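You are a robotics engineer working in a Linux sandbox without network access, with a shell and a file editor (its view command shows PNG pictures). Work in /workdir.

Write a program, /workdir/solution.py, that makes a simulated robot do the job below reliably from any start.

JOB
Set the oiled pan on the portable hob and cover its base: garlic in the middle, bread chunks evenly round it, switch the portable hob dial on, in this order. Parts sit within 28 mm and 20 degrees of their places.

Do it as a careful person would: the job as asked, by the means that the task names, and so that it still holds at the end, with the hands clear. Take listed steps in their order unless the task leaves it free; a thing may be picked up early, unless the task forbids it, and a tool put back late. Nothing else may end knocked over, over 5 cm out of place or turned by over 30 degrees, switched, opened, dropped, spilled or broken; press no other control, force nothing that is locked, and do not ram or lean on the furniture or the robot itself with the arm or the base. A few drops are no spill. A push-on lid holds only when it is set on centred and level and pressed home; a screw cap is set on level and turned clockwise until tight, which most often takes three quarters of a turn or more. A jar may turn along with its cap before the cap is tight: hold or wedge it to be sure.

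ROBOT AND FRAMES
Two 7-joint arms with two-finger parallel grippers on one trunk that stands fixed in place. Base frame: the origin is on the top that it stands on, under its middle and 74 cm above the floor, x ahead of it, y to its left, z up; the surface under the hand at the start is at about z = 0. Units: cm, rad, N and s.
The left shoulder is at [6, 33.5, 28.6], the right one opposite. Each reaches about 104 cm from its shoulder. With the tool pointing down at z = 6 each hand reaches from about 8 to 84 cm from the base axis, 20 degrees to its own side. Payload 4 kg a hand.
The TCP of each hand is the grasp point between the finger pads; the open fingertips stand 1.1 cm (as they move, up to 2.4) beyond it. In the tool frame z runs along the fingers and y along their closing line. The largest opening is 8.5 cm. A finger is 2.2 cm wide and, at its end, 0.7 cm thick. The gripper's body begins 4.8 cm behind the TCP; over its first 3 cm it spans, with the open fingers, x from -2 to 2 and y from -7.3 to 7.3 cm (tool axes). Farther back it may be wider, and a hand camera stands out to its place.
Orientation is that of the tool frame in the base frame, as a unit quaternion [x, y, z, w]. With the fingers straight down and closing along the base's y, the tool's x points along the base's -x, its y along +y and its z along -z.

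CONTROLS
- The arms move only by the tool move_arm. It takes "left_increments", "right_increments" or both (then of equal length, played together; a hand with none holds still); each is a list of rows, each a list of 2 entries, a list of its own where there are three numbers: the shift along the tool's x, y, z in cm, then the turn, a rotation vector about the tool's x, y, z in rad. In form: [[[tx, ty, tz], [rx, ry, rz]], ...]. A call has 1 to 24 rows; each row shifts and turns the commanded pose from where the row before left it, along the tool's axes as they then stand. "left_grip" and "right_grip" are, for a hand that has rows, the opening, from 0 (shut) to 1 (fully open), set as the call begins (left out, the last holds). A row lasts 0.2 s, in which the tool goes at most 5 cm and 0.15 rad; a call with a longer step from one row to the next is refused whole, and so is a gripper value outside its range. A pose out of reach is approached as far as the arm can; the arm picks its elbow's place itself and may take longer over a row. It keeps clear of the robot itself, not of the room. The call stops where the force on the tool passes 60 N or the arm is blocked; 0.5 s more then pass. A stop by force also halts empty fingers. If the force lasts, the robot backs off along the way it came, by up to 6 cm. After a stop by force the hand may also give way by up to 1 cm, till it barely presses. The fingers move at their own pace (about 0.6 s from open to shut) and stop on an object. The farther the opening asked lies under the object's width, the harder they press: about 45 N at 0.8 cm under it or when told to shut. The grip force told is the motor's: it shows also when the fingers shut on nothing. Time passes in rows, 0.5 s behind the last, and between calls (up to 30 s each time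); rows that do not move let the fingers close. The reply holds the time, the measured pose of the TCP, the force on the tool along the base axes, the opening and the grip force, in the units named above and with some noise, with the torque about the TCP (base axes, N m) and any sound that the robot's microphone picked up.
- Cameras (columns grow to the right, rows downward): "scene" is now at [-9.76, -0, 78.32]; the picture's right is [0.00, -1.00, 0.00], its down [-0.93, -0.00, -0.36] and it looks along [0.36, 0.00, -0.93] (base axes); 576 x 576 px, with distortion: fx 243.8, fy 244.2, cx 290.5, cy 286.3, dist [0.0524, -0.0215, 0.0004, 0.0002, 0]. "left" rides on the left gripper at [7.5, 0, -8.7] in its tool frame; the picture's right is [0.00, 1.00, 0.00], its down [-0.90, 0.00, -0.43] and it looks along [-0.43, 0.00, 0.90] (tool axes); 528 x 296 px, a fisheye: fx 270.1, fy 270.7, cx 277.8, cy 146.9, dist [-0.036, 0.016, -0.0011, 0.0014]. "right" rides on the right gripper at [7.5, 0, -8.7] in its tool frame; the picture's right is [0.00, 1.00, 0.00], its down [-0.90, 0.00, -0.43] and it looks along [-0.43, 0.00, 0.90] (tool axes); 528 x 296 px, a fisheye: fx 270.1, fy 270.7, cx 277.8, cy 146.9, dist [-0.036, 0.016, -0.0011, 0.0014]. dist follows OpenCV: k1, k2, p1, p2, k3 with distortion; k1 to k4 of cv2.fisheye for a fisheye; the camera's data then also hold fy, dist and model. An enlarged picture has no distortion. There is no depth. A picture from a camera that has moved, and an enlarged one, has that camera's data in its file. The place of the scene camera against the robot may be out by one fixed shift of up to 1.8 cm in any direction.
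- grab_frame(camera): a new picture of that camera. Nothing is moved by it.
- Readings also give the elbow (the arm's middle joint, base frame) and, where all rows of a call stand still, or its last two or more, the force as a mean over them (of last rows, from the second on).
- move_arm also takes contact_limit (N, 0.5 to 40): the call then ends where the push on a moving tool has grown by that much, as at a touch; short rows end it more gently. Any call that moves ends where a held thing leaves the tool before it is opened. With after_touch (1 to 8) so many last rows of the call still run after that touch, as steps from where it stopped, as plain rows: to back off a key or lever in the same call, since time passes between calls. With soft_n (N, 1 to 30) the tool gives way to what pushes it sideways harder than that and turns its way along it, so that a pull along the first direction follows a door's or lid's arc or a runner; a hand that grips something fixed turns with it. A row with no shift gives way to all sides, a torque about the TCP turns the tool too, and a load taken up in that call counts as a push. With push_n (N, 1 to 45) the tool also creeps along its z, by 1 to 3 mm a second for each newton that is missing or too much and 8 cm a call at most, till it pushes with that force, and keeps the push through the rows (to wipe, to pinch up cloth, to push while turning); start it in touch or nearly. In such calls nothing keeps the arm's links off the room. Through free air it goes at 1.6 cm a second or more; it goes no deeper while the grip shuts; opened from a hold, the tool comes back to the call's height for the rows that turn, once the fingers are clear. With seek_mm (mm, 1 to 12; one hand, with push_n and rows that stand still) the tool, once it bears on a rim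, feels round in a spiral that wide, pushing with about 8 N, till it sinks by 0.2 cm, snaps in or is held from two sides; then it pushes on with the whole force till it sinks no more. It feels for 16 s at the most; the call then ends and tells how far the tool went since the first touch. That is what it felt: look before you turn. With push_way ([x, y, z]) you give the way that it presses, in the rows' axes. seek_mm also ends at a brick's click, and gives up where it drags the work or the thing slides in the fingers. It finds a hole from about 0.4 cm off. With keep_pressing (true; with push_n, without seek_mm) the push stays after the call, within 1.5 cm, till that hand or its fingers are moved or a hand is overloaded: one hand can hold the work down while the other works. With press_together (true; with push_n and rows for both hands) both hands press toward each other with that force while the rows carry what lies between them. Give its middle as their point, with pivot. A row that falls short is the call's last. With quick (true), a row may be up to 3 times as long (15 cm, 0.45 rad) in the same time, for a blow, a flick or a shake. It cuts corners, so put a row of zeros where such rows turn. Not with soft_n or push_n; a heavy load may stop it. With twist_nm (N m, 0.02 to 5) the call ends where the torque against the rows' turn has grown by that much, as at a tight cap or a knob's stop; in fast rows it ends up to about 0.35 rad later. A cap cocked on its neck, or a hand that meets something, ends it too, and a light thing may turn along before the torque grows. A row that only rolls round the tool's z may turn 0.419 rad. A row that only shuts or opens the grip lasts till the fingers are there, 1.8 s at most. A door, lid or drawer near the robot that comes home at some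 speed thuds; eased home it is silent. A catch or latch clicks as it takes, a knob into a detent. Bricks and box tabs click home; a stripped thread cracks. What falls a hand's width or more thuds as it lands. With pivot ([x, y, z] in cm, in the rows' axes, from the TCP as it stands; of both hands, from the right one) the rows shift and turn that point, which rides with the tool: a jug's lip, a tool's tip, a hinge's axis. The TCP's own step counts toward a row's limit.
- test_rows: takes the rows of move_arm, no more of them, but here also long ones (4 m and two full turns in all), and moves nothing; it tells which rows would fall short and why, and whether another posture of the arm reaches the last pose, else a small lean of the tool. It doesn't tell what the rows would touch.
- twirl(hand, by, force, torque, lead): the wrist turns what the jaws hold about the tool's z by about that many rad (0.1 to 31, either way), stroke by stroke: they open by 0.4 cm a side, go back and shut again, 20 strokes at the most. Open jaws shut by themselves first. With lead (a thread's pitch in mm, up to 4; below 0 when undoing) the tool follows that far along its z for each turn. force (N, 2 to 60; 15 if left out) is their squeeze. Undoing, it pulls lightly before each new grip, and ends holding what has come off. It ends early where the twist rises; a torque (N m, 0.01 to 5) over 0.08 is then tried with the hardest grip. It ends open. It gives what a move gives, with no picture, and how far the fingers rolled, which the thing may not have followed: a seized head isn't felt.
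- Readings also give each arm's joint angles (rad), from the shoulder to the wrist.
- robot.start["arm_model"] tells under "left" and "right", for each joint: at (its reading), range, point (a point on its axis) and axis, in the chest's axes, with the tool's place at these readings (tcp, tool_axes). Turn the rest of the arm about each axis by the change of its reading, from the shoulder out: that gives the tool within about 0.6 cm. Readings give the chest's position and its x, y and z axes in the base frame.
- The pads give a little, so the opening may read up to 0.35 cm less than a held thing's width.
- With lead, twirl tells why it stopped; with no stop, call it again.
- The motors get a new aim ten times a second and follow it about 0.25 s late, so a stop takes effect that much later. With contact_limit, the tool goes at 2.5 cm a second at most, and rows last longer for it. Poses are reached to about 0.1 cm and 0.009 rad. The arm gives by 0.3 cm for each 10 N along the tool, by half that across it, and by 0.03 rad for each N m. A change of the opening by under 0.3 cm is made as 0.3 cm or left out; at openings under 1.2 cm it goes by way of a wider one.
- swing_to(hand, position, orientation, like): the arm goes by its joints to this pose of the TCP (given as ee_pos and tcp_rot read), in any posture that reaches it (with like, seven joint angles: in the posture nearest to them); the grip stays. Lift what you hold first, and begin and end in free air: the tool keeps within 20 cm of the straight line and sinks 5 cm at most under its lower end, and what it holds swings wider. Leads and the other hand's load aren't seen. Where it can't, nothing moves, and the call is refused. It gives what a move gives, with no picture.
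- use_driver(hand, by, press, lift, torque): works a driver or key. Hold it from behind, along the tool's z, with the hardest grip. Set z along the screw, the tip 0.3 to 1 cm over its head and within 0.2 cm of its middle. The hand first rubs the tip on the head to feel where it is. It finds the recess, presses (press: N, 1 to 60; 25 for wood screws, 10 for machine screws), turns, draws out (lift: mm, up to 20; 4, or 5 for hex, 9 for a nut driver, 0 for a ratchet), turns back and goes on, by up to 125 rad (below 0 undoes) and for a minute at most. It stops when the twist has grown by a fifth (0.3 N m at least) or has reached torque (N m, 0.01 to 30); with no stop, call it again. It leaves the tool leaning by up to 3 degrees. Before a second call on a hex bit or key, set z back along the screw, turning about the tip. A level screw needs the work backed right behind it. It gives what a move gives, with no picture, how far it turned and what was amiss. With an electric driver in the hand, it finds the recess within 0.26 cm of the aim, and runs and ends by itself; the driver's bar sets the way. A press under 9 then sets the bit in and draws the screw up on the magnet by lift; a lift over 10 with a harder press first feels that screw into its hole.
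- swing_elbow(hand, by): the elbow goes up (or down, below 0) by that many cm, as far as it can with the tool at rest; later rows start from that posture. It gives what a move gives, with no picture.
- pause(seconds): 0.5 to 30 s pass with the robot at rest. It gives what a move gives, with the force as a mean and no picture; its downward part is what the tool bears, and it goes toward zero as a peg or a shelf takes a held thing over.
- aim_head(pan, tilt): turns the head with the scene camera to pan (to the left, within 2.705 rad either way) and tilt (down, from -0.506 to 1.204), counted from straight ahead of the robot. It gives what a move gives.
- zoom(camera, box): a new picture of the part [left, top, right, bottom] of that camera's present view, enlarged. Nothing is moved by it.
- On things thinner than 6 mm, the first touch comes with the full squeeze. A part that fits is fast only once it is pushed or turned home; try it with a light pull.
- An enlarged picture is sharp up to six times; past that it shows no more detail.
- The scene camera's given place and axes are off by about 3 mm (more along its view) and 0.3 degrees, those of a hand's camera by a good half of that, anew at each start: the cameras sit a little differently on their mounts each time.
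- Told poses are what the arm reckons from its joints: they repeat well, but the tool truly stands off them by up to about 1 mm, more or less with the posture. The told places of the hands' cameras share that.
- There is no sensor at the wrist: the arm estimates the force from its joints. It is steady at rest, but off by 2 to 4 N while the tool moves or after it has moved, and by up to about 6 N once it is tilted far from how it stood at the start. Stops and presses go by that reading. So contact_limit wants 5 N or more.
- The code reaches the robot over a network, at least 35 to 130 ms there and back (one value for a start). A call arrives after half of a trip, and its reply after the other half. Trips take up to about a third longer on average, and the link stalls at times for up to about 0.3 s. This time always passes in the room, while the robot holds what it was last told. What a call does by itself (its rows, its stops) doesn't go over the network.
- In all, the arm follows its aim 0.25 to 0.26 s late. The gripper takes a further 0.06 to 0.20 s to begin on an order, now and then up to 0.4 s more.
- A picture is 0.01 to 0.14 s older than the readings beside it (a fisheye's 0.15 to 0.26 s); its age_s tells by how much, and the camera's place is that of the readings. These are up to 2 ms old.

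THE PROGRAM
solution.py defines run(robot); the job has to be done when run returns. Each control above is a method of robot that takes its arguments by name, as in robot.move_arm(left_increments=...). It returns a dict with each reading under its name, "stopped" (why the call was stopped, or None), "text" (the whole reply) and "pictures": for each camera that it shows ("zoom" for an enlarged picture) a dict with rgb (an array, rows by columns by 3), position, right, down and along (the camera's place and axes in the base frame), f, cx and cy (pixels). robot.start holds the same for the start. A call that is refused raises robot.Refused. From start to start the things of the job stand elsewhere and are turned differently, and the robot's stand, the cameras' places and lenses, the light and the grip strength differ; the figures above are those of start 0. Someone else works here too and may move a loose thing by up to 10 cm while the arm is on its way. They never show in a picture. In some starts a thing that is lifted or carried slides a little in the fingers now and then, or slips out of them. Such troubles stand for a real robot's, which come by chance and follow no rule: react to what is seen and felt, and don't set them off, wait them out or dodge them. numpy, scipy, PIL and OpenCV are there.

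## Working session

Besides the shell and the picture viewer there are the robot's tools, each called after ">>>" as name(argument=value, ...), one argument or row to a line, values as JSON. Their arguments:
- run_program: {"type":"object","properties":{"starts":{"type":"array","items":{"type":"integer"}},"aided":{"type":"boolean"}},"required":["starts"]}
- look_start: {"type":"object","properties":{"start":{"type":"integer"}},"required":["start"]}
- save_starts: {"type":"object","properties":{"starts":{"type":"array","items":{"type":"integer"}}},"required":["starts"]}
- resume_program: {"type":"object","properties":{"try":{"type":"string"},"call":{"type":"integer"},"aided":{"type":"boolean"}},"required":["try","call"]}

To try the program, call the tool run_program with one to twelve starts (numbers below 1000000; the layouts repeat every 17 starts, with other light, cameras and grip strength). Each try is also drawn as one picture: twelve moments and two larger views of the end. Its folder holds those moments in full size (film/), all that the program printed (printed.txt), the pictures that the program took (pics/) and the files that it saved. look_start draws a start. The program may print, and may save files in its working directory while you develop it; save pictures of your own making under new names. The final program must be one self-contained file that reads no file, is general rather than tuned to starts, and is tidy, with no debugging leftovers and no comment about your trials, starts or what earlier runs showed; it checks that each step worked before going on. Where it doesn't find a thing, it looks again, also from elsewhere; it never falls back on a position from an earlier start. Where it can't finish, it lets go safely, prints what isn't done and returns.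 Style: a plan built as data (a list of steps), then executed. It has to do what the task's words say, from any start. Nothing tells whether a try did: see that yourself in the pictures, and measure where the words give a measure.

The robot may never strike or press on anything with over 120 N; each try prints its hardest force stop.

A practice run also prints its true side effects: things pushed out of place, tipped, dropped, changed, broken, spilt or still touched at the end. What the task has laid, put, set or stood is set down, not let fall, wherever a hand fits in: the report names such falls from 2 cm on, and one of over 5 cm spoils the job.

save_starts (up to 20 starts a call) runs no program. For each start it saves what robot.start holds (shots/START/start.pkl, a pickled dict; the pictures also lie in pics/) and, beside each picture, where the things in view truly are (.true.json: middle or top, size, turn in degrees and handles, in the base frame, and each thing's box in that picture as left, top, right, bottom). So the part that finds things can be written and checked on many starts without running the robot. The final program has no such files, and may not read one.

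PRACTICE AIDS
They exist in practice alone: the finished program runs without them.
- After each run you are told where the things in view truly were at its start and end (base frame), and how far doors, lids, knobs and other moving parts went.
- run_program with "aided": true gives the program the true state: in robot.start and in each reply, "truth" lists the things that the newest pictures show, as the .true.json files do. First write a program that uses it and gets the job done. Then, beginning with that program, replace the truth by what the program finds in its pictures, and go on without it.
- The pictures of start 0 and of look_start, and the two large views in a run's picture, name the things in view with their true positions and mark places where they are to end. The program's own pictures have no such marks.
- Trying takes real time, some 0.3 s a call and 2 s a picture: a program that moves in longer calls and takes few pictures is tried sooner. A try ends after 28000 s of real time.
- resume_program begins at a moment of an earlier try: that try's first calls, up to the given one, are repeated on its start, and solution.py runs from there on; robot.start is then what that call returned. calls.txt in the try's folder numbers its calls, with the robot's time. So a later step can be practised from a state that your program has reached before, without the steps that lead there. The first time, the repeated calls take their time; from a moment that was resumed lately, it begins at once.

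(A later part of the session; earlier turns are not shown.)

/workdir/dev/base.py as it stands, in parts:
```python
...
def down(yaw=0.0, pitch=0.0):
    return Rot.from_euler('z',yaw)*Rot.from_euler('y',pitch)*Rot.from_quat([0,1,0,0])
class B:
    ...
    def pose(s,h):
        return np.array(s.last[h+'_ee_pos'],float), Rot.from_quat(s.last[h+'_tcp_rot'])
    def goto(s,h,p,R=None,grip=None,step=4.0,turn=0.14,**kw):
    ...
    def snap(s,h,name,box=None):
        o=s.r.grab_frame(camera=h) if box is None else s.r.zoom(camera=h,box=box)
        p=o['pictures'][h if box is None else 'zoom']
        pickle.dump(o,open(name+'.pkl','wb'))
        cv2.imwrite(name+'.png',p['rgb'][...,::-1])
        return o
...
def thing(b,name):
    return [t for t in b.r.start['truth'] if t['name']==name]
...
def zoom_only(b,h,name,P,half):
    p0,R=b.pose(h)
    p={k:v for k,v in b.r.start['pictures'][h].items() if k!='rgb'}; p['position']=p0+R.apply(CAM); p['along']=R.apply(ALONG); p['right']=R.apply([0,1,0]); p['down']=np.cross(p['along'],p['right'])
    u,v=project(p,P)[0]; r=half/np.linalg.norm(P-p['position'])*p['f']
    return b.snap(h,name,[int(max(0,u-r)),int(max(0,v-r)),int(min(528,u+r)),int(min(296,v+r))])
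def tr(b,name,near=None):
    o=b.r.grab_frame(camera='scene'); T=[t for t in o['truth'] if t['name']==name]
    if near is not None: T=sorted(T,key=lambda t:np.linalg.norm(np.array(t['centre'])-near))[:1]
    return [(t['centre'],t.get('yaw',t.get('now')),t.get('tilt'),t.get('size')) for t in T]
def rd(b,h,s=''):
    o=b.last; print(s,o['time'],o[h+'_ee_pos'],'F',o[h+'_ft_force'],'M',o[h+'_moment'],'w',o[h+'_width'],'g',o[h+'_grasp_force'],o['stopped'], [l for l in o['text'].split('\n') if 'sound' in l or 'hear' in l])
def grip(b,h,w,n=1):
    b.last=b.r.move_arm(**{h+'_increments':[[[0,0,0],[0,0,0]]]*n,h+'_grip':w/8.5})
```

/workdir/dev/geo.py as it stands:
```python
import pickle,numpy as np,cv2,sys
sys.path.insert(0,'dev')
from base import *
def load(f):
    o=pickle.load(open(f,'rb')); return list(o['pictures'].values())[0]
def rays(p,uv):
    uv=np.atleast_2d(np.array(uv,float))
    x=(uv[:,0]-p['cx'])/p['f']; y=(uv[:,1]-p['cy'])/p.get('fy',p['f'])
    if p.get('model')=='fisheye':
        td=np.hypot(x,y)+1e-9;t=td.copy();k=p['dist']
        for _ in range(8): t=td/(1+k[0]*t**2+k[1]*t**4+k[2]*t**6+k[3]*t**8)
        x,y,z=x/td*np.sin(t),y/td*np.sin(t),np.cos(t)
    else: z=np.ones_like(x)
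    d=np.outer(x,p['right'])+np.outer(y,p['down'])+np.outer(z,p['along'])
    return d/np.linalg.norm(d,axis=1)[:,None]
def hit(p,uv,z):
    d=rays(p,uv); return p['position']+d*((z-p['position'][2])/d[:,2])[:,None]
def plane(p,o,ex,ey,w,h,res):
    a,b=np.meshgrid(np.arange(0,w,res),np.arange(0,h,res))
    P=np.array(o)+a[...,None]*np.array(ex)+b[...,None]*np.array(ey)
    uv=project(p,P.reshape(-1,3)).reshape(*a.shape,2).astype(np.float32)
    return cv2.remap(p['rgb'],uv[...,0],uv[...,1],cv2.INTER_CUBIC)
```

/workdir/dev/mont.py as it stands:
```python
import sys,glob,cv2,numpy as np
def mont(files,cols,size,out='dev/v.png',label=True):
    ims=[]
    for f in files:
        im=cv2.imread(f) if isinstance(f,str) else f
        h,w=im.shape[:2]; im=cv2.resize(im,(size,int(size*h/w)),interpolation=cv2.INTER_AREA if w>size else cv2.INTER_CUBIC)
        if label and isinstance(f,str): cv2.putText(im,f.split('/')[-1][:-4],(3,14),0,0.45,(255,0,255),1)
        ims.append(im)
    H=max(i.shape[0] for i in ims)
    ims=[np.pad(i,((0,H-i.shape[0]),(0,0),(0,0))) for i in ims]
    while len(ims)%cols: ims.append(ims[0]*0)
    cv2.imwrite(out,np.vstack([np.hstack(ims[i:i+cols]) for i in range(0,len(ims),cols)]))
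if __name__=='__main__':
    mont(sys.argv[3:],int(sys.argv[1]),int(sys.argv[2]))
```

>>> run_program(
  starts=[8],
  aided=true,
)

```text
start 8: the program ran to its end; ended at 103 s after 72 calls; force stops 5, the hardest at 80 N; side effects: chunk broken; picture: runs/007_start8/film.png
truly, at the start (base frame, cm): oiled pan middle [39.0, 43.8, 3.3], turned 49.0 degrees; garlic clove middle [21.6, -24.3, 0.9], turned 50.0 degrees; bread chunk middle [24.1, -9.3, 3.1], turned -58.0 degrees; bread chunk middle [37.9, -29.2, 1.5], turned 22.0 degrees; bread chunk middle [35.3, -7.5, 3.1], turned -6.0 degrees; bread chunk middle [20.3, -17.0, 1.5], turned 100.0 degrees; bread chunk middle [32.3, -31.3, 1.5], turned 32.0 degrees; bread chunk middle [50.8, -8.5, 1.2], turned -167.0 degrees; bread chunk middle [42.8, -14.9, 3.1], turned 91.0 degrees; bread chunk middle [18.9, 0.7, 1.5], turned 83.0 degrees; portable hob dial middle [23.8, 6.9, 6.3], turned to 0.0 degrees (shut 0.0, open 90.0); leaflet middle [62.4, -16.6, 13.3], turned -90.0 degrees; bread board middle [35.0, -15.1, 0.8], turned -90.0 degrees
truly, at the end (base frame, cm): oiled pan middle [37.4, 25.6, 8.5], turned 160.0 degrees; garlic clove middle [21.6, -24.3, 0.9], turned 50.0 degrees; bread chunk middle [24.1, -9.3, 3.1], turned -58.0 degrees; bread chunk middle [37.9, -29.2, 1.5], turned 22.0 degrees; bread chunk middle [35.3, -7.5, 3.1], turned -6.0 degrees; bread chunk middle [20.3, -17.0, 1.5], turned 100.0 degrees; bread chunk middle [32.3, -31.3, 1.5], turned 32.0 degrees; bread chunk middle [50.8, -8.5, 1.2], turned -167.0 degrees; bread chunk middle [43.1, -14.8, 3.1], turned 97.0 degrees; bread chunk middle [18.9, 0.7, 1.5], turned 83.0 degrees; portable hob dial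 middle [23.8, 6.9, 6.3], turned to 7.4 degrees (shut 0.0, open 90.0); bread board middle [35.0, -15.1, 0.8], turned -90.0 degrees
truly, parts that move: portable hob dial turns from 0 (shut) to 90 (open) degrees: 0 at the start, 0 to 7.4 on the way, 7.4 at the end
e)]
turn2 86.8 [24.0, 7.48, 9.71] F [-4.7, -2.8, 47.1] M [0.05, -0.01, 0.11] w 0.65 g 1.0 None []
[([23.8, 6.9, 6.3], 0.5, None, None)]
STOPPED stopped in row 2 (right hand): the force on the tool passed its limit at 80 N (the readings are from after the stop); the commanded pose is now the measured one
turn3 87.9 [24.09, 7.4, 9.74] F [-1.3, -3.4, 5.5] M [0.33, -0.07, -0.04] w 0.59 g 0.2 stopped in row 2 (right hand): the force on the tool passed its limit at 80 N (the readings are from after the stop); the commanded pose is now the measured one []
[([23.8, 6.9, 6.3], 6.7, None, None)]
turn4 89.2 [24.22, 7.51, 9.72] F [-2.4, -5.2, 48.1] M [-0.09, -0.3, 0.08] w 0.65 g 2.1 None []
[([23.8, 6.9, 6.3], 6.7, None, None)]
STOPPED stopped in row 2 (right hand): the force on the tool passed its limit at 76 N (the readings are from after the stop); the commanded pose is now the measured one
turn5 90.2 [24.29, 7.55, 9.74] F [-3.3, -3.4, 6.0] M [0.2, -0.33, -0.12] w 0.59 g 0.8 stopped in row 2 (right hand): the force on the tool passed its limit at 76 N (the readings are from after the stop); the commanded pose is now the measured one []
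[([23.8, 6.9, 6.3], 7.3, None, None)]
turn6 91.2 [24.4, 7.56, 9.69] F [-0.6, -1.5, 47.4] M [-0.16, -0.48, 0.02] w 0.68 g 3.2 None []
[([23.8, 6.9, 6.3], 7.3, None, None)]
STOPPED stopped in row 2 (right hand): the force on the tool passed its limit at 72 N (the readings are from after the stop); the commanded pose is now the measured one
turn7 92.2 [24.58, 7.58, 9.75] F [-1.9, -1.0, 8.3] M [-0.01, -0.1, -0.09] w 0.59 g 0.7 stopped in row 2 (right hand): the force on the tool passed its limit at 72 N (the readings are from after the stop); the commanded pose is now the measured one []
[([23.8, 6.9, 6.3], 7.3, None, None)]
turn8 94.0 [24.54, 7.59, 9.68] F [3.5, -0.9, 45.8] M [-0.12, -0.52, 0.12] w 0.49 g 2.6 None []
[([23.8, 6.9, 6.3], 7.3, None, None)]
STOPPED stopped in row 2 (right hand): the force on the tool passed its limit at 74 N (the readings are from after the stop); the commanded pose is now the measured one
turn9 95.0 [24.75, 7.57, 9.74] F [-1.4, -0.9, 6.0] M [-0.06, -0.18, -0.16] w 0.43 g 0.0 stopped in row 2 (right hand): the force on the tool passed its limit at 74 N (the readings are from after the stop); the commanded pose is now the measured one []
[([23.8, 6.9, 6.3], 7.3, None, None)]
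turn10 96.6 [24.8, 7.49, 9.06] F [10.7, 2.6, 39.5] M [-0.11, -0.51, 0.04] w 1.87 g 23.6 None []
[([23.8, 6.9, 6.3], 7.4, None, None)]
```

```bash
cd /workdir; d=$(ls -d runs/*_start8 | tail -1); echo $d; tail -n +22 $d/printed.txt
```

```text
runs/007_start8
shut 18.4 [44.53, 38.9, 3.96] F [-1.2, -1.5, -0.9] M [0.46, -0.34, 0.14] w 2.03 g 43.5 None []
[([39.0, 43.8, 3.3], 49.0, 0, [21.6, 34.4, 6.6])]
up3 19.8 [44.64, 38.92, 7.02] F [-1.3, -0.3, -4.9] M [-0.05, -0.33, -0.02] w 2.03 g 43.8 None []
[([39.2, 43.7, 5.4], 49.0, 8, [21.6, 34.4, 6.6])]
up12 21.4 [44.62, 39.0, 16.04] F [-0.2, 0.7, -6.7] M [-0.39, -0.24, -0.11] w 2.03 g 43.9 None []
[([40.0, 43.0, 12.2], 50.0, 26, [21.6, 34.4, 6.6])]
pause 24.0 [44.62, 38.99, 16.03] F [-0.2, 0.6, -6.7] M [-0.41, -0.28, -0.11] w 2.03 g 43.7 None []
[([40.0, 43.0, 12.2], 50.0, 26, [21.6, 34.4, 6.6])]
over 30.1 [34.78, 28.74, 16.22] F [-0.8, -0.1, -3.4] M [0.07, 0.0, 0.0] w 2.03 g 44.0 None []
[([33.5, 22.3, 13.3], 165.0, 20, [21.6, 34.4, 6.6])]
near 31.7 [33.8, 28.21, 13.5] F [11.4, 25.0, 6.6] M [-0.14, 0.09, 0.21] w 2.03 g 43.5 None []
[([32.6, 21.5, 11.4], 169.0, 12, [21.6, 34.4, 6.6])]
down 33.7 [32.93, 27.31, 12.08] F [8.4, 21.8, 1.7] M [0.16, -0.08, 0.08] w 2.03 g 43.9 None []
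[([32.3, 21.6, 10.6], 174.0, 8, [21.6, 34.4, 6.6])]
open 35.4 [32.93, 27.31, 12.1] F [-0.8, -0.5, -0.5] M [0.1, -0.05, 0.07] w 5.08 g 0.1 None []
[([32.4, 22.2, 8.5], 173.0, 0, [21.6, 34.4, 6.6])]
w4.5 54.1 [42.75, -14.95, 3.8] F [0.0, -0.2, 0.5] M [0.05, 0.01, -0.09] w 4.52 g 0.0 None []
[([42.8, -14.9, 3.1], 91.0, 0, [4.7, 3.8, 3.0])]
w4.1 55.1 [42.75, -14.95, 3.81] F [0.4, -0.2, 1.2] M [0.2, 0.05, -0.17] w 4.12 g 0.2 None []
[([42.8, -14.9, 3.1], 91.0, 0, [4.7, 3.8, 3.0])]
w3.8 56.4 [42.76, -14.96, 3.85] F [0.2, -1.0, 1.5] M [0.18, 0.03, -0.18] w 3.83 g 0.4 None []
[([42.8, -14.9, 3.1], 91.0, 0, [4.7, 3.8, 3.0])]
w3.5 58.0 [42.78, -14.95, 3.88] F [-1.2, -0.4, 3.6] M [0.07, -0.1, -0.12] w 3.56 g 2.7 stopped in row 1 (right hand): the held thing left the tool; the commanded pose is now the measured one []
[([42.8, -15.0, 3.1], 91.0, 0, [4.7, 3.8, 3.0])]
w3.2 59.7 [42.74, -14.98, 3.91] F [-1.7, -0.8, 2.2] M [0.01, -0.18, -0.19] w 3.28 g 2.1 stopped in row 1 (right hand): the held thing left the tool; the commanded pose is now the measured one []
[([42.8, -14.9, 3.1], 95.0, 1, [4.7, 3.8, 3.0])]
w2.9 62.0 [42.7, -14.98, 3.93] F [-2.3, -1.0, 4.4] M [0.07, 0.02, -0.19] w 3.01 g 2.1 None []
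[([42.7, -14.9, 3.1], 97.0, 1, [4.7, 3.8, 3.0])]
w2.5 62.9 [42.72, -14.97, 3.96] F [-2.0, -0.9, 3.9] M [0.01, 0.02, -0.12] w 2.56 g 16.5 None []
[([42.8, -14.9, 3.1], 97.0, 1, [4.7, 3.8, 3.0])]
STOPPED stopped in row 2 (right hand): the held thing left the tool; the commanded pose is now the measured one
up 63.8 [42.76, -14.95, 9.63] F [-1.3, 0.0, 0.5] M [0.08, -0.07, -0.22] w 2.52 g 0.0 stopped in row 2 (right hand): the held thing left the tool; the commanded pose is now the measured one []
[([42.8, -14.9, 3.1], 98.0, 1, [4.7, 3.8, 3.0])]
[([43.1, -14.8, 3.1], 97.0, 1, [4.7, 3.8, 3.0])]
dial 81.7 [23.82, 6.9, 18.58] F [-0.6, -0.3, 1.3] M [-0.1, 0.02, -0.03] w 5.56 g 0.0 None []
dial 83.2 [23.83, 6.9, 18.59] F [-0.4, -0.3, 1.2] M [-0.1, 0.03, -0.04] w 0.0 g 35.2 None []
STOPPED stopped in row 3 (right hand): the force on the tool passed its limit at 76 N (the readings are from after the stop); the commanded pose is now the measured one
turn1 85.8 [23.94, 7.63, 9.75] F [-1.0, -0.4, 4.6] M [0.29, -0.13, -0.14] w 0.56 g 0.1 stopped in row 3 (right hand): the force on the tool passed its limit at 76 N (the readings are from after the stop); the commanded pose is now the measured one []
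[([23.8, 6.9, 6.3], 0.3, None, None)]
turn2 86.8 [24.0, 7.48, 9.71] F [-4.7, -2.8, 47.1] M [0.05, -0.01, 0.11] w 0.65 g 1.0 None []
[([23.8, 6.9, 6.3], 0.5, None, None)]
STOPPED stopped in row 2 (right hand): the force on the tool passed its limit at 80 N (the readings are from after the stop); the commanded pose is now the measured one
turn3 87.9 [24.09, 7.4, 9.74] F [-1.3, -3.4, 5.5] M [0.33, -0.07, -0.04] w 0.59 g 0.2 stopped in row 2 (right hand): the force on the tool passed its limit at 80 N (the readings are from after the stop); the commanded pose is now the measured one []
[([23.8, 6.9, 6.3], 6.7, None, None)]
turn4 89.2 [24.22, 7.51, 9.72] F [-2.4, -5.2, 48.1] M [-0.09, -0.3, 0.08] w 0.65 g 2.1 None []
[([23.8, 6.9, 6.3], 6.7, None, None)]
STOPPED stopped in row 2 (right hand): the force on the tool passed its limit at 76 N (the readings are from after the stop); the commanded pose is now the measured one
turn5 90.2 [24.29, 7.55, 9.74] F [-3.3, -3.4, 6.0] M [0.2, -0.33, -0.12] w 0.59 g 0.8 stopped in row 2 (right hand): the force on the tool passed its limit at 76 N (the readings are from after the stop); the commanded pose is now the measured one []
[([23.8, 6.9, 6.3], 7.3, None, None)]
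turn6 91.2 [24.4, 7.56, 9.69] F [-0.6, -1.5, 47.4] M [-0.16, -0.48, 0.02] w 0.68 g 3.2 None []
[([23.8, 6.9, 6.3], 7.3, None, None)]
STOPPED stopped in row 2 (right hand): the force on the tool passed its limit at 72 N (the readings are from after the stop); the commanded pose is now the measured one
turn7 92.2 [24.58, 7.58, 9.75] F [-1.9, -1.0, 8.3] M [-0.01, -0.1, -0.09] w 0.59 g 0.7 stopped in row 2 (right hand): the force on the tool passed its limit at 72 N (the readings are from after the stop); the commanded pose is now the measured one []
[([23.8, 6.9, 6.3], 7.3, None, None)]
turn8 94.0 [24.54, 7.59, 9.68] F [3.5, -0.9, 45.8] M [-0.12, -0.52, 0.12] w 0.49 g 2.6 None []
[([23.8, 6.9, 6.3], 7.3, None, None)]
STOPPED stopped in row 2 (right hand): the force on the tool passed its limit at 74 N (the readings are from after the stop); the commanded pose is now the measured one
turn9 95.0 [24.75, 7.57, 9.74] F [-1.4, -0.9, 6.0] M [-0.06, -0.18, -0.16] w 0.43 g 0.0 stopped in row 2 (right hand): the force on the tool passed its limit at 74 N (the readings are from after the stop); the commanded pose is now the measured one []
[([23.8, 6.9, 6.3], 7.3, None, None)]
turn10 96.6 [24.8, 7.49, 9.06] F [10.7, 2.6, 39.5] M [-0.11, -0.51, 0.04] w 1.87 g 23.6 None []
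[([23.8, 6.9, 6.3], 7.4, None, None)]
```

```bash
cd /workdir; d=runs/007_start8; head -n 22 $d/printed.txt; python dev/mont.py 3 500 $d/held.png $d/heldc.png $d/after.png $d/film/0[3-5]* $d/film/08* $d/film/09* $d/film/10*; python - <<'E'
import cv2
a=cv2.imread('dev/v.png'); print(a.shape)
E
```

```text
time: 15.3
left_ee_pos: [44.61, 38.93, 24.05]
left_tcp_rot: [0.352, 0.936, 0.001, 0.0]
left_ft_force: [-0.9, -0.4, -1.7]
left_moment: [0.02, -0.1, 0.03]
left_width: 8.51
left_grasp_force: 0.0
left_joint angles: [0.677, 0.422, 1.164, 1.801, -0.414, 1.196, -1.81]
left_elbow: [20.38, 22.6, 66.7]
right_ee_pos: [39.98, -29.97, 35.07]
right_tcp_rot: [0.0, 1.0, 0.0, 0.0]
right_ft_force: [-1.4, -0.8, 0.0]
right_moment: [0.18, -0.1, -0.09]
right_width: 8.51
right_grasp_force: 0.0
right_joint angles: [-0.431, 0.101, -0.574, 1.628, 0.056, 1.428, 2.993]
right_elbow: [9.31, -35.2, 70.5]
chest position: [-0.01, 0.01, 28.58]
chest axes: [[1.0, 0.0, 0.0], [0.0, 1.0, 0.0], [0.0, 0.0, 1.0]]
head pan, tilt: [0.271, 0.998]
at 17.2 [44.53, 38.91, 3.97] F [-1.3, -0.6, -0.4] M [0.11, -0.09, 0.08] w 5.11 g 0.1 None []
shut 18.4 [44.53, 38.9, 3.96] F [-1.2, -1.5, -0.9] M [0.46, -0.34, 0.14] w 2.03 g 43.5 None []
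(1500, 1500, 3)
```

View /workdir/dev/v.png

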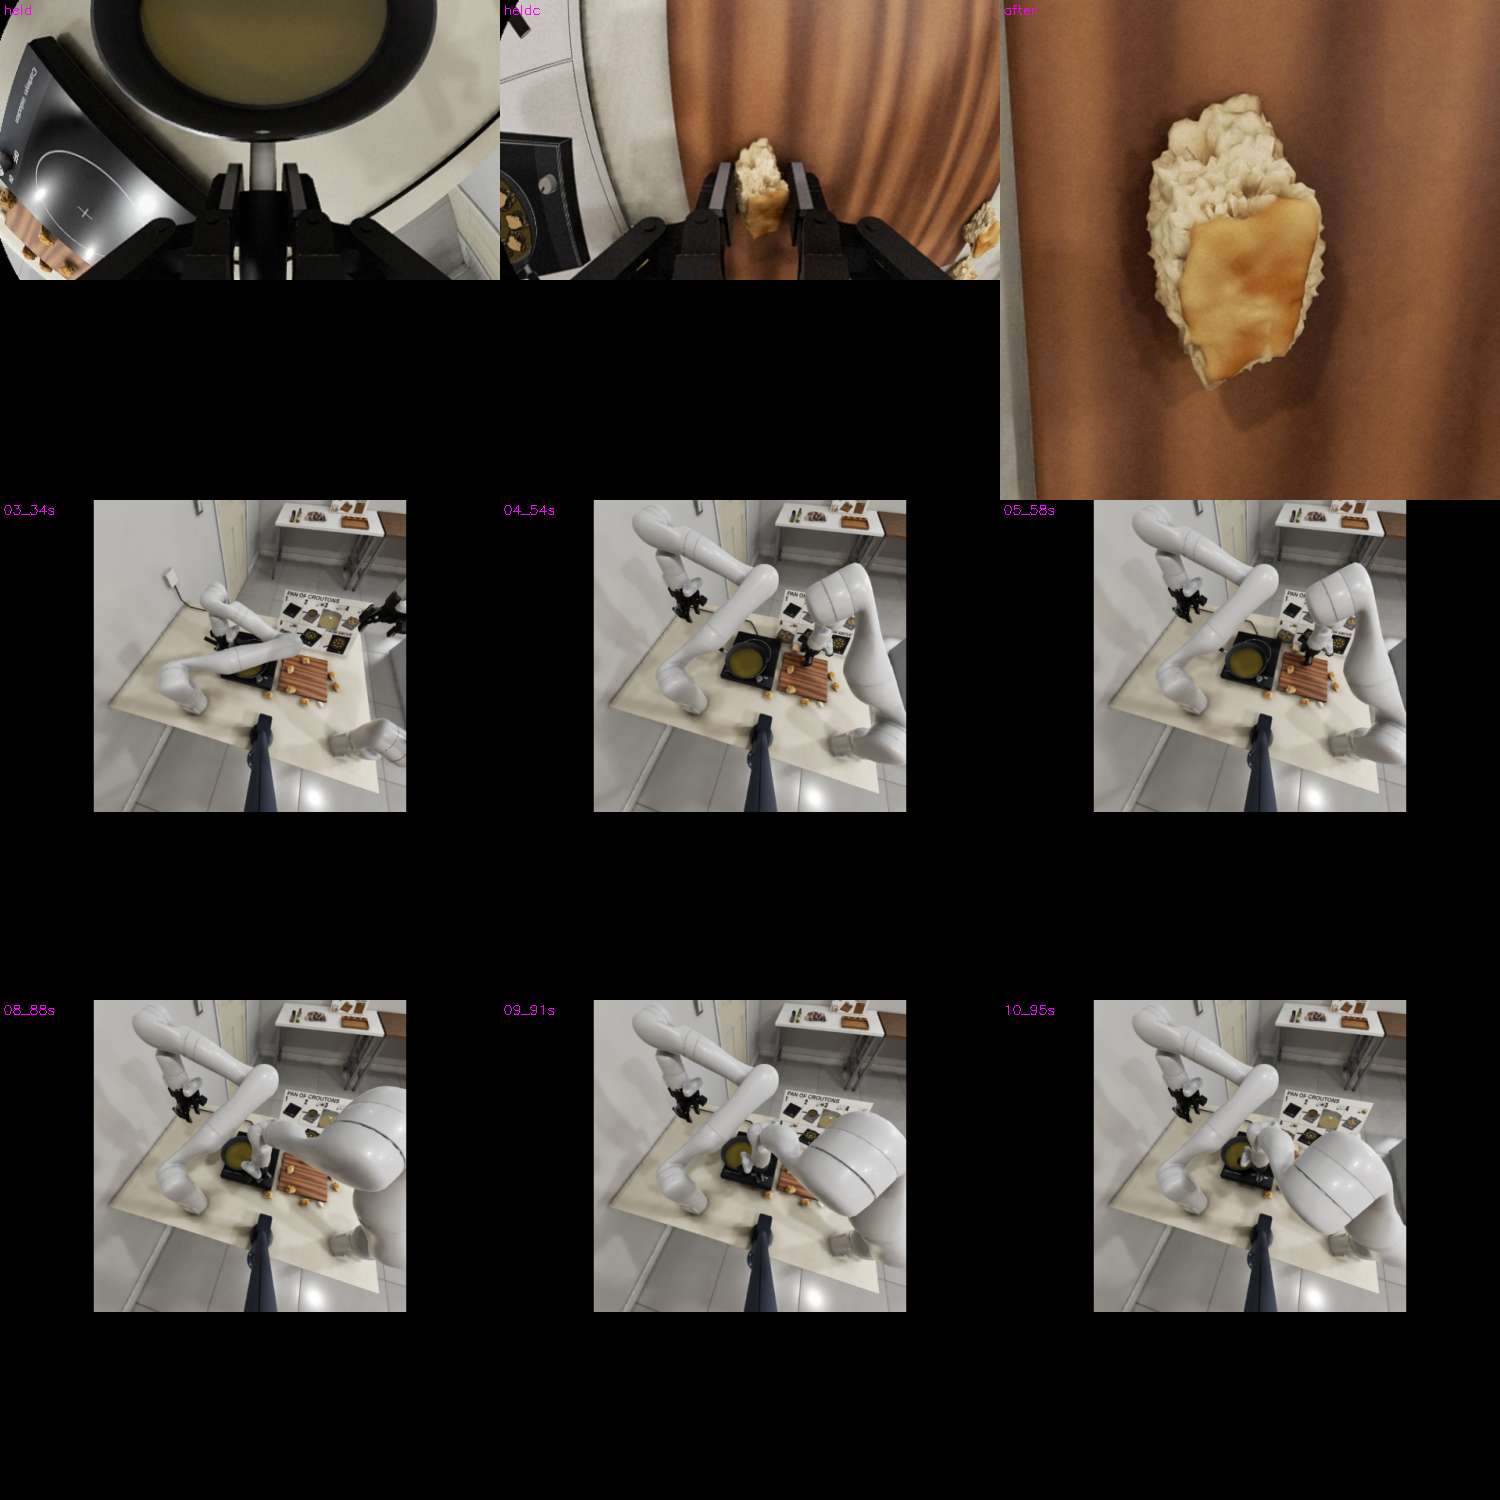

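```bash
cd /workdir
cat > dev/kin.py <<'E'
def turn_about(axis, angle):
    x, y, z = axis
    k = np.array([[0, -z, y], [z, 0, -x], [-y, x, 0]])
    return np.eye(3) + np.sin(angle) * k + (1 - np.cos(angle)) * k @ k
class Kin:
    def __init__(s, start, h):
        m = start['arm_model'][h]
        A = np.array(start['chest axes']).T; o = np.array(start['chest position'])
        s.at = np.array(m['at']); s.lim = np.array(m['range'])
        s.pt = np.array(m['point']) @ A.T + o; s.ax = np.array(m['axis']) @ A.T
        s.ax /= np.linalg.norm(s.ax, axis=1)[:, None]
        s.tcp = A @ m['tcp'] + o; s.R = A @ np.array(m['tool_axes']).T
    def fk(s, q):
        R = np.eye(3); t = np.zeros(3); P = []; A = []
        for p, a, d in zip(s.pt, s.ax, q - s.at):
            P.append(R @ p + t); A.append(R @ a)
            T = turn_about(a, d); t = t + R @ (p - T @ p); R = R @ T
        return R @ s.tcp + t, R @ s.R, np.array(P), np.array(A)
    def ik(s, p, R, q, free=(0,1,3,4,5,6)):
        q = np.array(q, float); free=list(free)
        for _ in range(40):
            p0, R0, P, A = s.fk(q)
            e = np.r_[(p - p0) / 30, Rot.from_matrix(R @ R0.T).as_rotvec()]
            if np.abs(e).max() < 1e-3: return q
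            J = np.c_[np.cross(A, p0 - P) / 30, A].T[:, free]
            d = J.T @ np.linalg.solve(J @ J.T + 1e-3 * np.eye(6), e)
            q[free] += d * min(1, 0.5 / np.abs(d).max())
        return None
E
cat > dev/t2.py <<'E'
from geo import *
exec(open('dev/kin.py').read())
st=pickle.load(open('shots/0/start.pkl','rb'))
np.set_printoptions(precision=2,suppress=True)
for h in ('left','right'):
    k=Kin(st,h)
    for q in ([0,0,0,0,0,0,0],[0.5,0,0,0,0,0,0],[0,0.3,0,1.5,0,1.34,0],[0.3,0.3,0,1.5,0,1.34,0],[0,0.3,0,1.5,0,1.34,0.5],[0,0.3,0,1.5,0.4,1.34,0]):
        p,R,P,A=k.fk(np.array(q,float)); print(h,q,p,'x',R[:,0],'z',R[:,2],'elbow',P[3],'wrist',P[5])
for s in range(17):
    st=pickle.load(open(f'shots/{s}/start.pkl','rb')); print(s,st['left_joint angles'],st['right_joint angles'],np.array(st['arm_model']['right']['point'][0]))
E
python dev/t2.py
```

```text
left [0, 0, 0, 0, 0, 0, 0] [  5.98  32.87 133.05] x [-1. -0. -0.] z [-0.  0.  1.] elbow [ 5.99 33.54 70.67] wrist [  5.99  32.89 102.1 ]
left [0.5, 0, 0, 0, 0, 0, 0] [  5.92  32.89 133.05] x [-0.88  0.48 -0.  ] z [0. 0. 1.] elbow [ 6.24 33.47 70.67] wrist [  5.93  32.9  102.1 ]
left [0, 0.3, 0, 1.5, 0, 1.34, 0] [49.08 32.89 30.7 ] x [1. 0. 0.] z [ 0.  0. -1.] elbow [18.42 33.54 68.79] wrist [49.03 32.9  61.65]
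left [0.3, 0.3, 0, 1.5, 0, 1.34, 0] [47.12 20.16 30.7 ] x [ 0.96 -0.3   0.  ] z [ 0. -0. -1.] elbow [18.03 29.84 68.79] wrist [47.08 20.19 61.65]
left [0, 0.3, 0, 1.5, 0, 1.34, 0.5] [49.08 32.89 30.7 ] x [ 0.88 -0.48  0.  ] z [ 0.  0. -1.] elbow [18.42 33.54 68.79] wrist [49.03 32.9  61.65]
left [0, 0.3, 0, 1.5, 0.4, 1.34, 0] [49.62 44.62 33.01] x [ 1.   -0.09 -0.02] z [ 0.02  0.38 -0.93] elbow [18.42 33.54 68.79] wrist [49.03 32.9  61.65]
right [0, 0, 0, 0, 0, 0, 0] [  6.01 -32.86 133.06] x [-1. -0.  0.] z [0. 0. 1.] elbow [  6.01 -33.53  70.67] wrist [  6.01 -32.88 102.11]
right [0.5, 0, 0, 0, 0, 0, 0] [  5.95 -32.88 133.06] x [-0.88 -0.48  0.  ] z [0. 0. 1.] elbow [  6.27 -33.46  70.67] wrist [  5.96 -32.9  102.11]
right [0, 0.3, 0, 1.5, 0, 1.34, 0] [ 49.12 -32.84  30.7 ] x [1. 0. 0.] z [ 0. -0. -1.] elbow [ 18.45 -33.52  68.79] wrist [ 49.07 -32.86  61.65]
right [0.3, 0.3, 0, 1.5, 0, 1.34, 0] [ 47.15 -20.11  30.7 ] x [0.96 0.3  0.  ] z [ 0.  0. -1.] elbow [ 18.05 -29.82  68.79] wrist [ 47.11 -20.15  61.65]
right [0, 0.3, 0, 1.5, 0, 1.34, 0.5] [ 49.12 -32.84  30.7 ] x [0.88 0.48 0.  ] z [ 0. -0. -1.] elbow [ 18.45 -33.52  68.79] wrist [ 49.07 -32.86  61.65]
right [0, 0.3, 0, 1.5, 0.4, 1.34, 0] [ 49.66 -44.58  33.01] x [ 1.    0.09 -0.02] z [ 0.02 -0.38 -0.93] elbow [ 18.45 -33.52  68.79] wrist [ 49.07 -32.86  61.65]
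0 [0.017, 0.398, -0.733, 1.396, 0.264, 1.445, 2.398] [2.004, -0.702, 1.33, 1.74, 0.677, 1.592, 2.416] [  6.   -33.   -12.83]
1 [-0.056, 0.314, -0.649, 1.574, 0.194, 1.318, 2.522] [-0.726, 0.552, -1.4, 1.47, 0.545, 1.566, 2.496] [  6.   -33.   -12.83]
2 [-0.131, 0.283, -0.674, 1.63, 0.18, 1.293, 2.567] [-0.202, 0.311, -0.836, 1.487, 0.23, 1.445, 2.503] [  6.   -33.   -12.83]
3 [-0.543, 0.592, -1.025, 1.436, 0.506, 1.393, 2.648] [-0.082, 0.318, -0.728, 1.438, 0.211, 1.464, 2.498] [  6.   -33.   -12.83]
4 [-0.068, 0.274, -0.592, 1.637, 0.159, 1.279, 2.59] [-0.431, 0.585, -1.148, 1.442, 0.532, 1.452, 2.426] [  6.   -33.   -12.83]
5 [-0.518, 0.716, -1.274, 1.459, 0.682, 1.463, 2.386] [0.04, 0.393, -0.646, 1.534, 0.243, 1.295, 2.426] [  6.   -33.   -12.83]
6 [0.478, 0.717, -0.279, 0.915, 0.183, 1.529, 2.443] [2.014, -0.553, 1.215, 1.772, 0.517, 1.58, 2.292] [  6.   -33.   -12.83]
7 [-0.003, 0.379, -0.695, 1.501, 0.244, 1.349, 2.431] [1.993, -0.529, 1.197, 1.721, 0.49, 1.623, 2.323] [  6.   -33.   -12.83]
8 [-0.367, 0.426, -0.782, 1.6, 0.314, 1.244, 2.669] [-0.005, 0.379, -0.637, 1.634, 0.239, 1.208, 2.457] [  6.   -33.   -12.83]
9 [0.105, 0.33, -0.515, 1.463, 0.161, 1.393, 2.513] [-0.789, 0.693, -1.529, 1.635, 0.695, 1.492, 2.349] [  6.   -33.   -12.83]
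10 [0.569, 0.459, -0.134, 1.079, 0.059, 1.606, 2.454] [0.651, 0.36, 1.236, 1.567, -0.34, 1.457, -2.538] [  6.   -33.   -12.83]
11 [0.141, 0.298, -0.407, 1.559, 0.12, 1.309, 2.578] [-0.585, 0.606, -1.349, 1.44, 0.588, 1.553, 2.412] [  6.   -33.   -12.83]
12 [-0.588, 0.323, -1.206, 1.609, 0.305, 1.421, 2.498] [-0.318, 0.56, -0.977, 1.461, 0.468, 1.365, 2.461] [  6.   -33.   -12.83]
13 [0.211, 0.616, -0.534, 1.091, 0.298, 1.504, 2.463] [-0.901, 0.745, -1.625, 1.73, 0.747, 1.491, 2.323] [  6.   -33.   -12.83]
14 [0.154, 0.473, -0.646, 1.433, 0.286, 1.33, 2.327] [-0.709, 0.572, -1.388, 1.508, 0.562, 1.525, 2.468] [  6.   -33.   -12.83]
15 [0.148, 0.309, -0.424, 1.518, 0.129, 1.34, 2.557] [-0.503, 0.379, -1.251, 1.473, 0.36, 1.545, 2.403] [  6.   -33.   -12.83]
16 [0.138, 0.29, -0.393, 1.583, 0.113, 1.292, 2.594] [-0.597, 0.574, -1.248, 1.548, 0.548, 1.415, 2.456] [  6.   -33.   -12.83]
```

```bash
cd /workdir; cat >> dev/kin.py <<'E'
    def solve(s, p, R):
        sg = np.sign(s.fk(np.zeros(7))[3][0][2])
        w = p - 30.95 * R[:, 2] - [6, s.pt[0][1], 28.6]
        d = np.linalg.norm(w)
        if not 24.8 < d < 72.5: return None
        az = np.arctan2(w[1], w[0])
        q4 = np.arccos((d * d - 42.1**2 - 31.4**2) / (2 * 42.1 * 31.4))
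        q2 = np.arccos(w[2] / d) - np.arctan2(31.4 * np.sin(q4), 42.1 + 31.4 * np.cos(q4))
        L = turn_about([0, 1, 0], -q2 - q4) @ turn_about([0, 0, 1], -az) @ R
        q5, q6, q7 = Rot.from_matrix(L @ np.diag([-1, -1, 1])).as_euler('ZYZ')
        q = s.ik(p, R, [sg * az, q2, 0, q4, -sg * q5, q6, -sg * q7])
        return q
def posture(b,h,p,R):
    k=Kin(b.r.start,h); q=k.solve(np.array(p,float),R.as_matrix())
    if q is None: print('no ik'); return False
    q=np.clip(q,k.lim[:,0],k.lim[:,1])
    try: b.last=b.r.swing_to(hand=h,position=list(map(float,p)),orientation=R.as_quat().tolist(),like=q.tolist())
    except b.r.Refused as e: print('refused',e); return False
    print('posture',np.round(q,2),b.last[h+'_joint angles'],b.last['time']); return True
E
cat > dev/t2.py <<'E'
from geo import *
exec(open('dev/kin.py').read())
st=pickle.load(open('shots/0/start.pkl','rb'))
np.set_printoptions(precision=2,suppress=True)
for h in ('left','right'):
    k=Kin(st,h)
    for q in ([0.3,0.3,0,1.5,0.4,1.34,0.9],[-0.5,0.1,0,2.2,-0.4,1.0,-2.5]):
        p,R,P,A=k.fk(np.array(q,float)); 
        k2=Kin(st,h); k2.ik=lambda p,R,q:np.array(q)
        print(q,k2.solve(p,R),k.solve(p,R))
E
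python dev/t2.py
```

```text
[0.3, 0.3, 0, 1.5, 0.4, 1.34, 0.9] [0.3  0.3  0.   1.5  0.4  1.34 0.9 ] [0.3  0.3  0.   1.5  0.4  1.34 0.9 ]
[-0.5, 0.1, 0, 2.2, -0.4, 1.0, -2.5] [-0.5  0.1  0.   2.2 -0.4  1.  -2.5] [-0.5  0.1  0.   2.2 -0.4  1.  -2.5]
[0.3, 0.3, 0, 1.5, 0.4, 1.34, 0.9] [0.3  0.3  0.   1.5  0.4  1.34 0.9 ] [0.3  0.3  0.   1.5  0.4  1.34 0.9 ]
[-0.5, 0.1, 0, 2.2, -0.4, 1.0, -2.5] [-0.49  0.1   0.    2.2  -0.4   1.   -2.5 ] [-0.5  0.1  0.   2.2 -0.4  1.  -2.5]
```

```bash
cd /workdir; cat >> dev/base.py <<'E'
def go(b,h,p,R=None,**kw):
    b.goto(h,p,R,**kw)
    e=np.linalg.norm(b.pose(h)[0]-p)
    if e>0.6: raise RuntimeError('short by %.1f: %s'%(e,b.last['text']))
def rim_grasp(c,a,sign=1,lean=0.45,depth=0.8):
    u=np.array([np.cos(a),np.sin(a),0]); z=-(np.sin(lean)*u+[0,0,np.cos(lean)]); x=sign*np.array([-u[1],u[0],0])
    return c+10.55*u+[0,0,4.5]+depth*z, Rot.from_matrix(np.c_[x,np.cross(z,x),z])
E
cat dev/base.py dev/kin.py > solution.py; cat >> solution.py <<'E'
def run(robot):
    b=B(robot)
    posture(b,'right',[35,-50,35],down(np.pi-0.5))
    for rel in (30,-30,90,150):
        cc,yaw,_,_=tr(b,'oiled pan')[0]
        a=np.radians(yaw-90); h=np.array([np.cos(a),np.sin(a),0]); c=np.array(cc)*[1,1,0]-6.4*h
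        for sg in (1,-1):
            g,R=rim_grasp(c,a+np.radians(rel),sg); z=R.apply([0,0,1])
            q=Kin(robot.start,'left').solve(g,R.as_matrix())
            if q is not None and abs(q[6])<2.5: break
        print('rel',rel)
        if not posture(b,'left',g-6*z+[0,0,15],R): continue
        go(b,'left',g-6*z,R,grip=3/8.5); go(b,'left',g,R,step=1.5); rd(b,'left','at')
        grip(b,'left',0); rd(b,'left','shut'); print(tr(b,'oiled pan'))
        go(b,'left',g+[0,0,8],R,step=1); rd(b,'left','up'); print(tr(b,'oiled pan'))
        go(b,'left',g+[0,-6,8],R,step=2); go(b,'left',g+[0,0,8],R,step=2)
        b.last=robot.pause(seconds=3); rd(b,'left','pause'); print(tr(b,'oiled pan'))
        if rel==30: b.snap('left','held')
        go(b,'left',g,R,step=0.8); rd(b,'left','down')
        grip(b,'left',3); go(b,'left',g-6*z,R,step=2); print(tr(b,'oiled pan')); go(b,'left',g-6*z+[0,0,15],R)
E
```

```text
(no output)
```

>>> run_program(
  starts=[8],
  aided=true,
)

```text
start 8: the program crashed; ended at 90 s after 56 calls; force stops 0; side effects: none; picture: runs/008_start8/film.png
truly, at the start (base frame, cm): oiled pan middle [39.0, 43.8, 3.3], turned 49.0 degrees; garlic clove middle [21.6, -24.3, 0.9], turned 50.0 degrees; bread chunk middle [24.1, -9.3, 3.1], turned -58.0 degrees; bread chunk middle [37.9, -29.2, 1.5], turned 22.0 degrees; bread chunk middle [35.3, -7.5, 3.1], turned -6.0 degrees; bread chunk middle [20.3, -17.0, 1.5], turned 100.0 degrees; bread chunk middle [32.3, -31.3, 1.5], turned 32.0 degrees; bread chunk middle [50.8, -8.5, 1.2], turned -167.0 degrees; bread chunk middle [42.8, -14.9, 3.1], turned 91.0 degrees; bread chunk middle [18.9, 0.7, 1.5], turned 83.0 degrees; portable hob dial middle [23.8, 6.9, 6.3],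 turned to 0.0 degrees (shut 0.0, open 90.0); leaflet middle [62.4, -16.6, 13.3], turned -90.0 degrees; bread board middle [35.0, -15.1, 0.8], turned -90.0 degrees
truly, at the end (base frame, cm): oiled pan middle [38.0, 44.0, 3.3], turned 50.0 degrees; garlic clove middle [21.6, -24.3, 0.9], turned 50.0 degrees; bread chunk middle [24.1, -9.3, 3.1], turned -58.0 degrees; bread chunk middle [37.9, -29.2, 1.5], turned 22.0 degrees; bread chunk middle [35.3, -7.5, 3.1], turned -6.0 degrees; bread chunk middle [20.3, -17.0, 1.5], turned 100.0 degrees; bread chunk middle [32.3, -31.3, 1.5], turned 32.0 degrees; bread chunk middle [50.8, -8.5, 1.2], turned -167.0 degrees; bread chunk middle [42.8, -14.9, 3.1], turned 91.0 degrees; bread chunk middle [18.9, 0.7, 1.5], turned 83.0 degrees; portable hob dial middle [23.8, 6.9, 6.3], turned to 0.0 degrees (shut 0.0, open 90.0)
truly, parts that move: portable hob dial turns from 0 (shut) to 90 (open) degrees: 0 at the start, 0 to 0 on the way, 0 at the end
4, 1.731, -1.733] 67.5
at 70.4 [40.19, 56.24, 3.68] F [-1.8, -0.4, 1.2] M [0.21, -0.29, 0.31] w 3.01 g 0.1 None []
shut 72.3 [40.15, 56.34, 3.75] F [-1.2, -0.1, -0.6] M [0.49, -0.45, 0.15] w 0.49 g 42.3 None []
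[([38.2, 44.2, 4.3], 50.0, 6, [21.6, 34.4, 6.6])]
up 75.5 [40.23, 56.32, 11.74] F [-0.2, -0.5, -6.8] M [0.44, -0.05, 0.02] w 0.49 g 41.3 None []
[([38.4, 44.2, 12.6], 50.0, 8, [21.6, 34.4, 6.6])]
pause 81.6 [40.14, 56.32, 11.68] F [-0.3, -0.5, -6.1] M [0.44, -0.16, 0.1] w 0.49 g 42.0 None []
[([38.2, 44.2, 12.5], 50.0, 7, [21.6, 34.4, 6.6])]
down 84.3 [40.09, 56.31, 3.75] F [-1.6, -0.3, -4.3] M [0.55, -0.39, 0.29] w 0.49 g 41.5 None []
[([38.0, 44.0, 3.3], 50.0, 0, [21.6, 34.4, 6.6])]
rel 150
posture [-1.15  0.4   0.    1.68 -0.31  1.4  -2.24] [-0.712, 0.656, 0.03, 1.229, -0.131, 1.691, -1.798] 89.3
STOPPED stopped in row 2 (left hand): the arm was blocked; the commanded pose is now the measured one
Traceback (most recent call last):
  File "solution.py", line 135, in run
    go(b,'left',g-6*z,R,grip=3/8.5); go(b,'left',g,R,step=1.5); rd(b,'left','at')
    ~~^^^^^^^^^^^^^^^^^^^^^^^^^^^^^
  File "solution.py", line 72, in go
    if e>0.6: raise RuntimeError('short by %.1f: %s'%(e,b.last['text']))
              ^^^^^^^^^^^^^^^^^^^^^^^^^^^^^^^^^^^^^^^^^^^^^^^^^^^^^^^^^^
RuntimeError: short by 18.5: time: 90.2
left_ee_pos: [40.05, 58.44, 23.75]
left_tcp_rot: [0.271, 0.937, -0.214, -0.057]
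left_ft_force: [-1.9, 0.5, 0.3]
left_moment: [-0.04, -0.14, 0.35]
left_width: 3.01
left_grasp_force: 0.0
left_joint angles: [-0.716, 0.649, 0.037, 1.258, -0.143, 1.665, -1.812]
left_elbow: [24.9, 50.1, 62.12]
right_ee_pos: [35.0, -50.02, 35.0]
right_tcp_rot: [0.969, -0.245, -0.002, 0.0]
right_ft_force: [-0.7, -1.3, 0.8]
right_moment: [0.2, 0.01, -0.17]
right_width: 8.51
right_grasp_force: 0.0
right_joint angles: [-0.443, 0.061, 0.098, 1.658, -0.007, 1.428, 0.047]
right_elbow: [8.1, -34.61, 70.61]
left joints allow a turn about the tool's z of: [5.76, -1.92]
the left forearm leant on something, up to 30 N
chest position: [-0.01, 0.01, 28.58]
chest axes: [[1.0, 0.0, 0.0001], [0.0, 1.0, 0.0001], [-0.0001, -0.0001, 1.0]]
head pan, tilt: [0.271, 0.998]
stops so far: 2
stopped in row 2 (left hand): the arm was blocked; the commanded pose is now the measured one
```

```bash
cd /workdir; d=$(ls -d runs/*_start8 | tail -1); echo $d; head -n 32 $d/printed.txt | cut -c1-150
```

```text
runs/008_start8
posture [-0.53  0.06  0.    1.66  0.    1.42  0.03] [-0.445, 0.061, 0.098, 1.658, -0.007, 1.428, 0.047] 7.7
rel 30
posture [-0.19  0.64  0.    1.26  0.16  1.66 -1.21] [-0.175, 0.642, 0.023, 1.26, 0.15, 1.66, -1.204] 19.7
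at 22.6 [44.05, 46.07, 3.78] F [0.2, -0.1, -1.5] M [0.11, 0.1, 0.22] w 3.04 g 0.1 None []
shut 24.5 [44.07, 46.06, 3.82] F [-1.4, 1.0, -0.6] M [-0.18, -0.53, 0.2] w 0.32 g 39.8 None []
[([38.7, 43.7, 3.9], 52.0, 7, [21.6, 34.4, 6.6])]
up 27.5 [44.32, 46.06, 11.8] F [-1.1, 1.9, -5.6] M [-0.17, -0.44, 0.23] w 0.32 g 40.1 None []
[([39.0, 43.7, 12.0], 52.0, 8, [21.6, 34.4, 6.6])]
pause 33.9 [44.12, 46.13, 11.71] F [-2.8, -0.4, -5.3] M [0.17, -0.81, 0.04] w 0.32 g 39.9 None []
[([38.8, 43.8, 11.8], 52.0, 7, [21.6, 34.4, 6.6])]
down 36.5 [44.23, 46.0, 3.77] F [-1.1, 0.1, -6.4] M [0.0, -0.32, 0.25] w 0.32 g 40.0 None []
[([38.5, 43.8, 3.3], 51.0, 0, [21.6, 34.4, 6.6])]
rel -30
posture [ 0.25  0.28  0.    1.86  0.38  1.3  -0.78] [0.243, 0.281, -0.017, 1.859, 0.38, 1.297, -0.787] 42.6
at 45.4 [37.17, 38.33, 3.81] F [-1.3, -1.6, -1.3] M [0.18, -0.26, 0.08] w 3.01 g 0.0 None []
shut 47.4 [37.26, 38.35, 3.83] F [-2.1, -1.6, -1.3] M [-0.1, -0.34, -0.12] w 0.32 g 39.8 None []
[([38.6, 44.1, 3.8], 49.0, 7, [21.6, 34.4, 6.6])]
up 49.7 [37.21, 38.17, 11.83] F [-1.4, -0.7, -5.8] M [-0.27, -0.16, -0.2] w 0.32 g 39.8 None []
[([38.6, 43.9, 11.9], 49.0, 8, [21.6, 34.4, 6.6])]
pause 57.2 [37.16, 38.15, 11.8] F [-1.4, -0.4, -5.9] M [-0.21, -0.28, -0.06] w 0.32 g 39.4 None []
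[([38.6, 43.9, 11.8], 49.0, 7, [21.6, 34.4, 6.6])]
down 60.0 [37.22, 38.26, 3.75] F [-1.7, 0.7, -4.4] M [-0.48, -0.3, 0.12] w 0.32 g 39.3 None []
[([38.3, 44.4, 3.3], 49.0, 0, [21.6, 34.4, 6.6])]
rel 90
posture [-0.67  0.69  0.    1.16 -0.08  1.73 -1.75] [-0.654, 0.695, 0.033, 1.161, -0.094, 1.731, -1.733] 67.5
at 70.4 [40.19, 56.24, 3.68] F [-1.8, -0.4, 1.2] M [0.21, -0.29, 0.31] w 3.01 g 0.1 None []
shut 72.3 [40.15, 56.34, 3.75] F [-1.2, -0.1, -0.6] M [0.49, -0.45, 0.15] w 0.49 g 42.3 None []
[([38.2, 44.2, 4.3], 50.0, 6, [21.6, 34.4, 6.6])]
up 75.5 [40.23, 56.32, 11.74] F [-0.2, -0.5, -6.8] M [0.44, -0.05, 0.02] w 0.49 g 41.3 None []
[([38.4, 44.2, 12.6], 50.0, 8, [21.6, 34.4, 6.6])]
pause 81.6 [40.14, 56.32, 11.68] F [-0.3, -0.5, -6.1] M [0.44, -0.16, 0.1] w 0.49 g 42.0 None []
[([38.2, 44.2, 12.5], 50.0, 7, [21.6, 34.4, 6.6])]
```

```bash
cd /workdir
cat dev/base.py dev/kin.py > solution.py; cat >> solution.py <<'E'
def best(b,h,g,yaw):
    return min((down(yaw+k*np.pi) for k in (0,1)),key=lambda R:abs(Kin(b.r.start,h).solve(g,R.as_matrix())[6]))
def run(robot):
    b=B(robot); h='right'
    posture(b,'left',[35,40,35],down(np.pi))
    for near,w,tip in [((37.9,-7.2),3.5,0.4),((36.5,-26.2),3.3,0.4),((31.5,-18.2),3.1,0.4),((44.9,-19.1),3.2,1.3),((33.5,-36.5),3.0,1.3)]:
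        C=min(thing(b,'bread chunk'),key=lambda t:np.linalg.norm(np.array(t['centre'][:2])-near))
        g=np.array(C['centre'])+[0,0,-1.5+2.25+tip]; R=best(b,h,g,np.radians(C['yaw']))
        print('---',w,tip,C['centre'],C['yaw'],np.round(R.apply([1,0,0]),2))
        posture(b,h,g+[0,0,15],R); go(b,h,g,R,grip=5.2/8.5,step=3)
        grip(b,h,w); rd(b,h,'shut'); b.last=robot.pause(seconds=1); rd(b,h,'wait')
        b.goto(h,g+[0,0,5],R,step=1.5); rd(b,h,'up'); print(tr(b,'bread chunk',g+[0,0,3]))
        b.goto(h,g+[-3,3,5],R,step=4); b.goto(h,g+[0,0,5],R,step=4); b.last=robot.pause(seconds=3); rd(b,h,'later'); print(tr(b,'bread chunk',g+[0,0,3]))
        b.snap(h,f'held{w}')
        b.goto(h,g+[0,0,0.1],R,step=1.5); grip(b,h,5.2); go(b,h,g+[0,0,10],R); print(tr(b,'bread chunk',g))
        zoom_only(b,h,f'after{w}',np.array(C['centre']),3.5)
E
```

```text
(no output)
```

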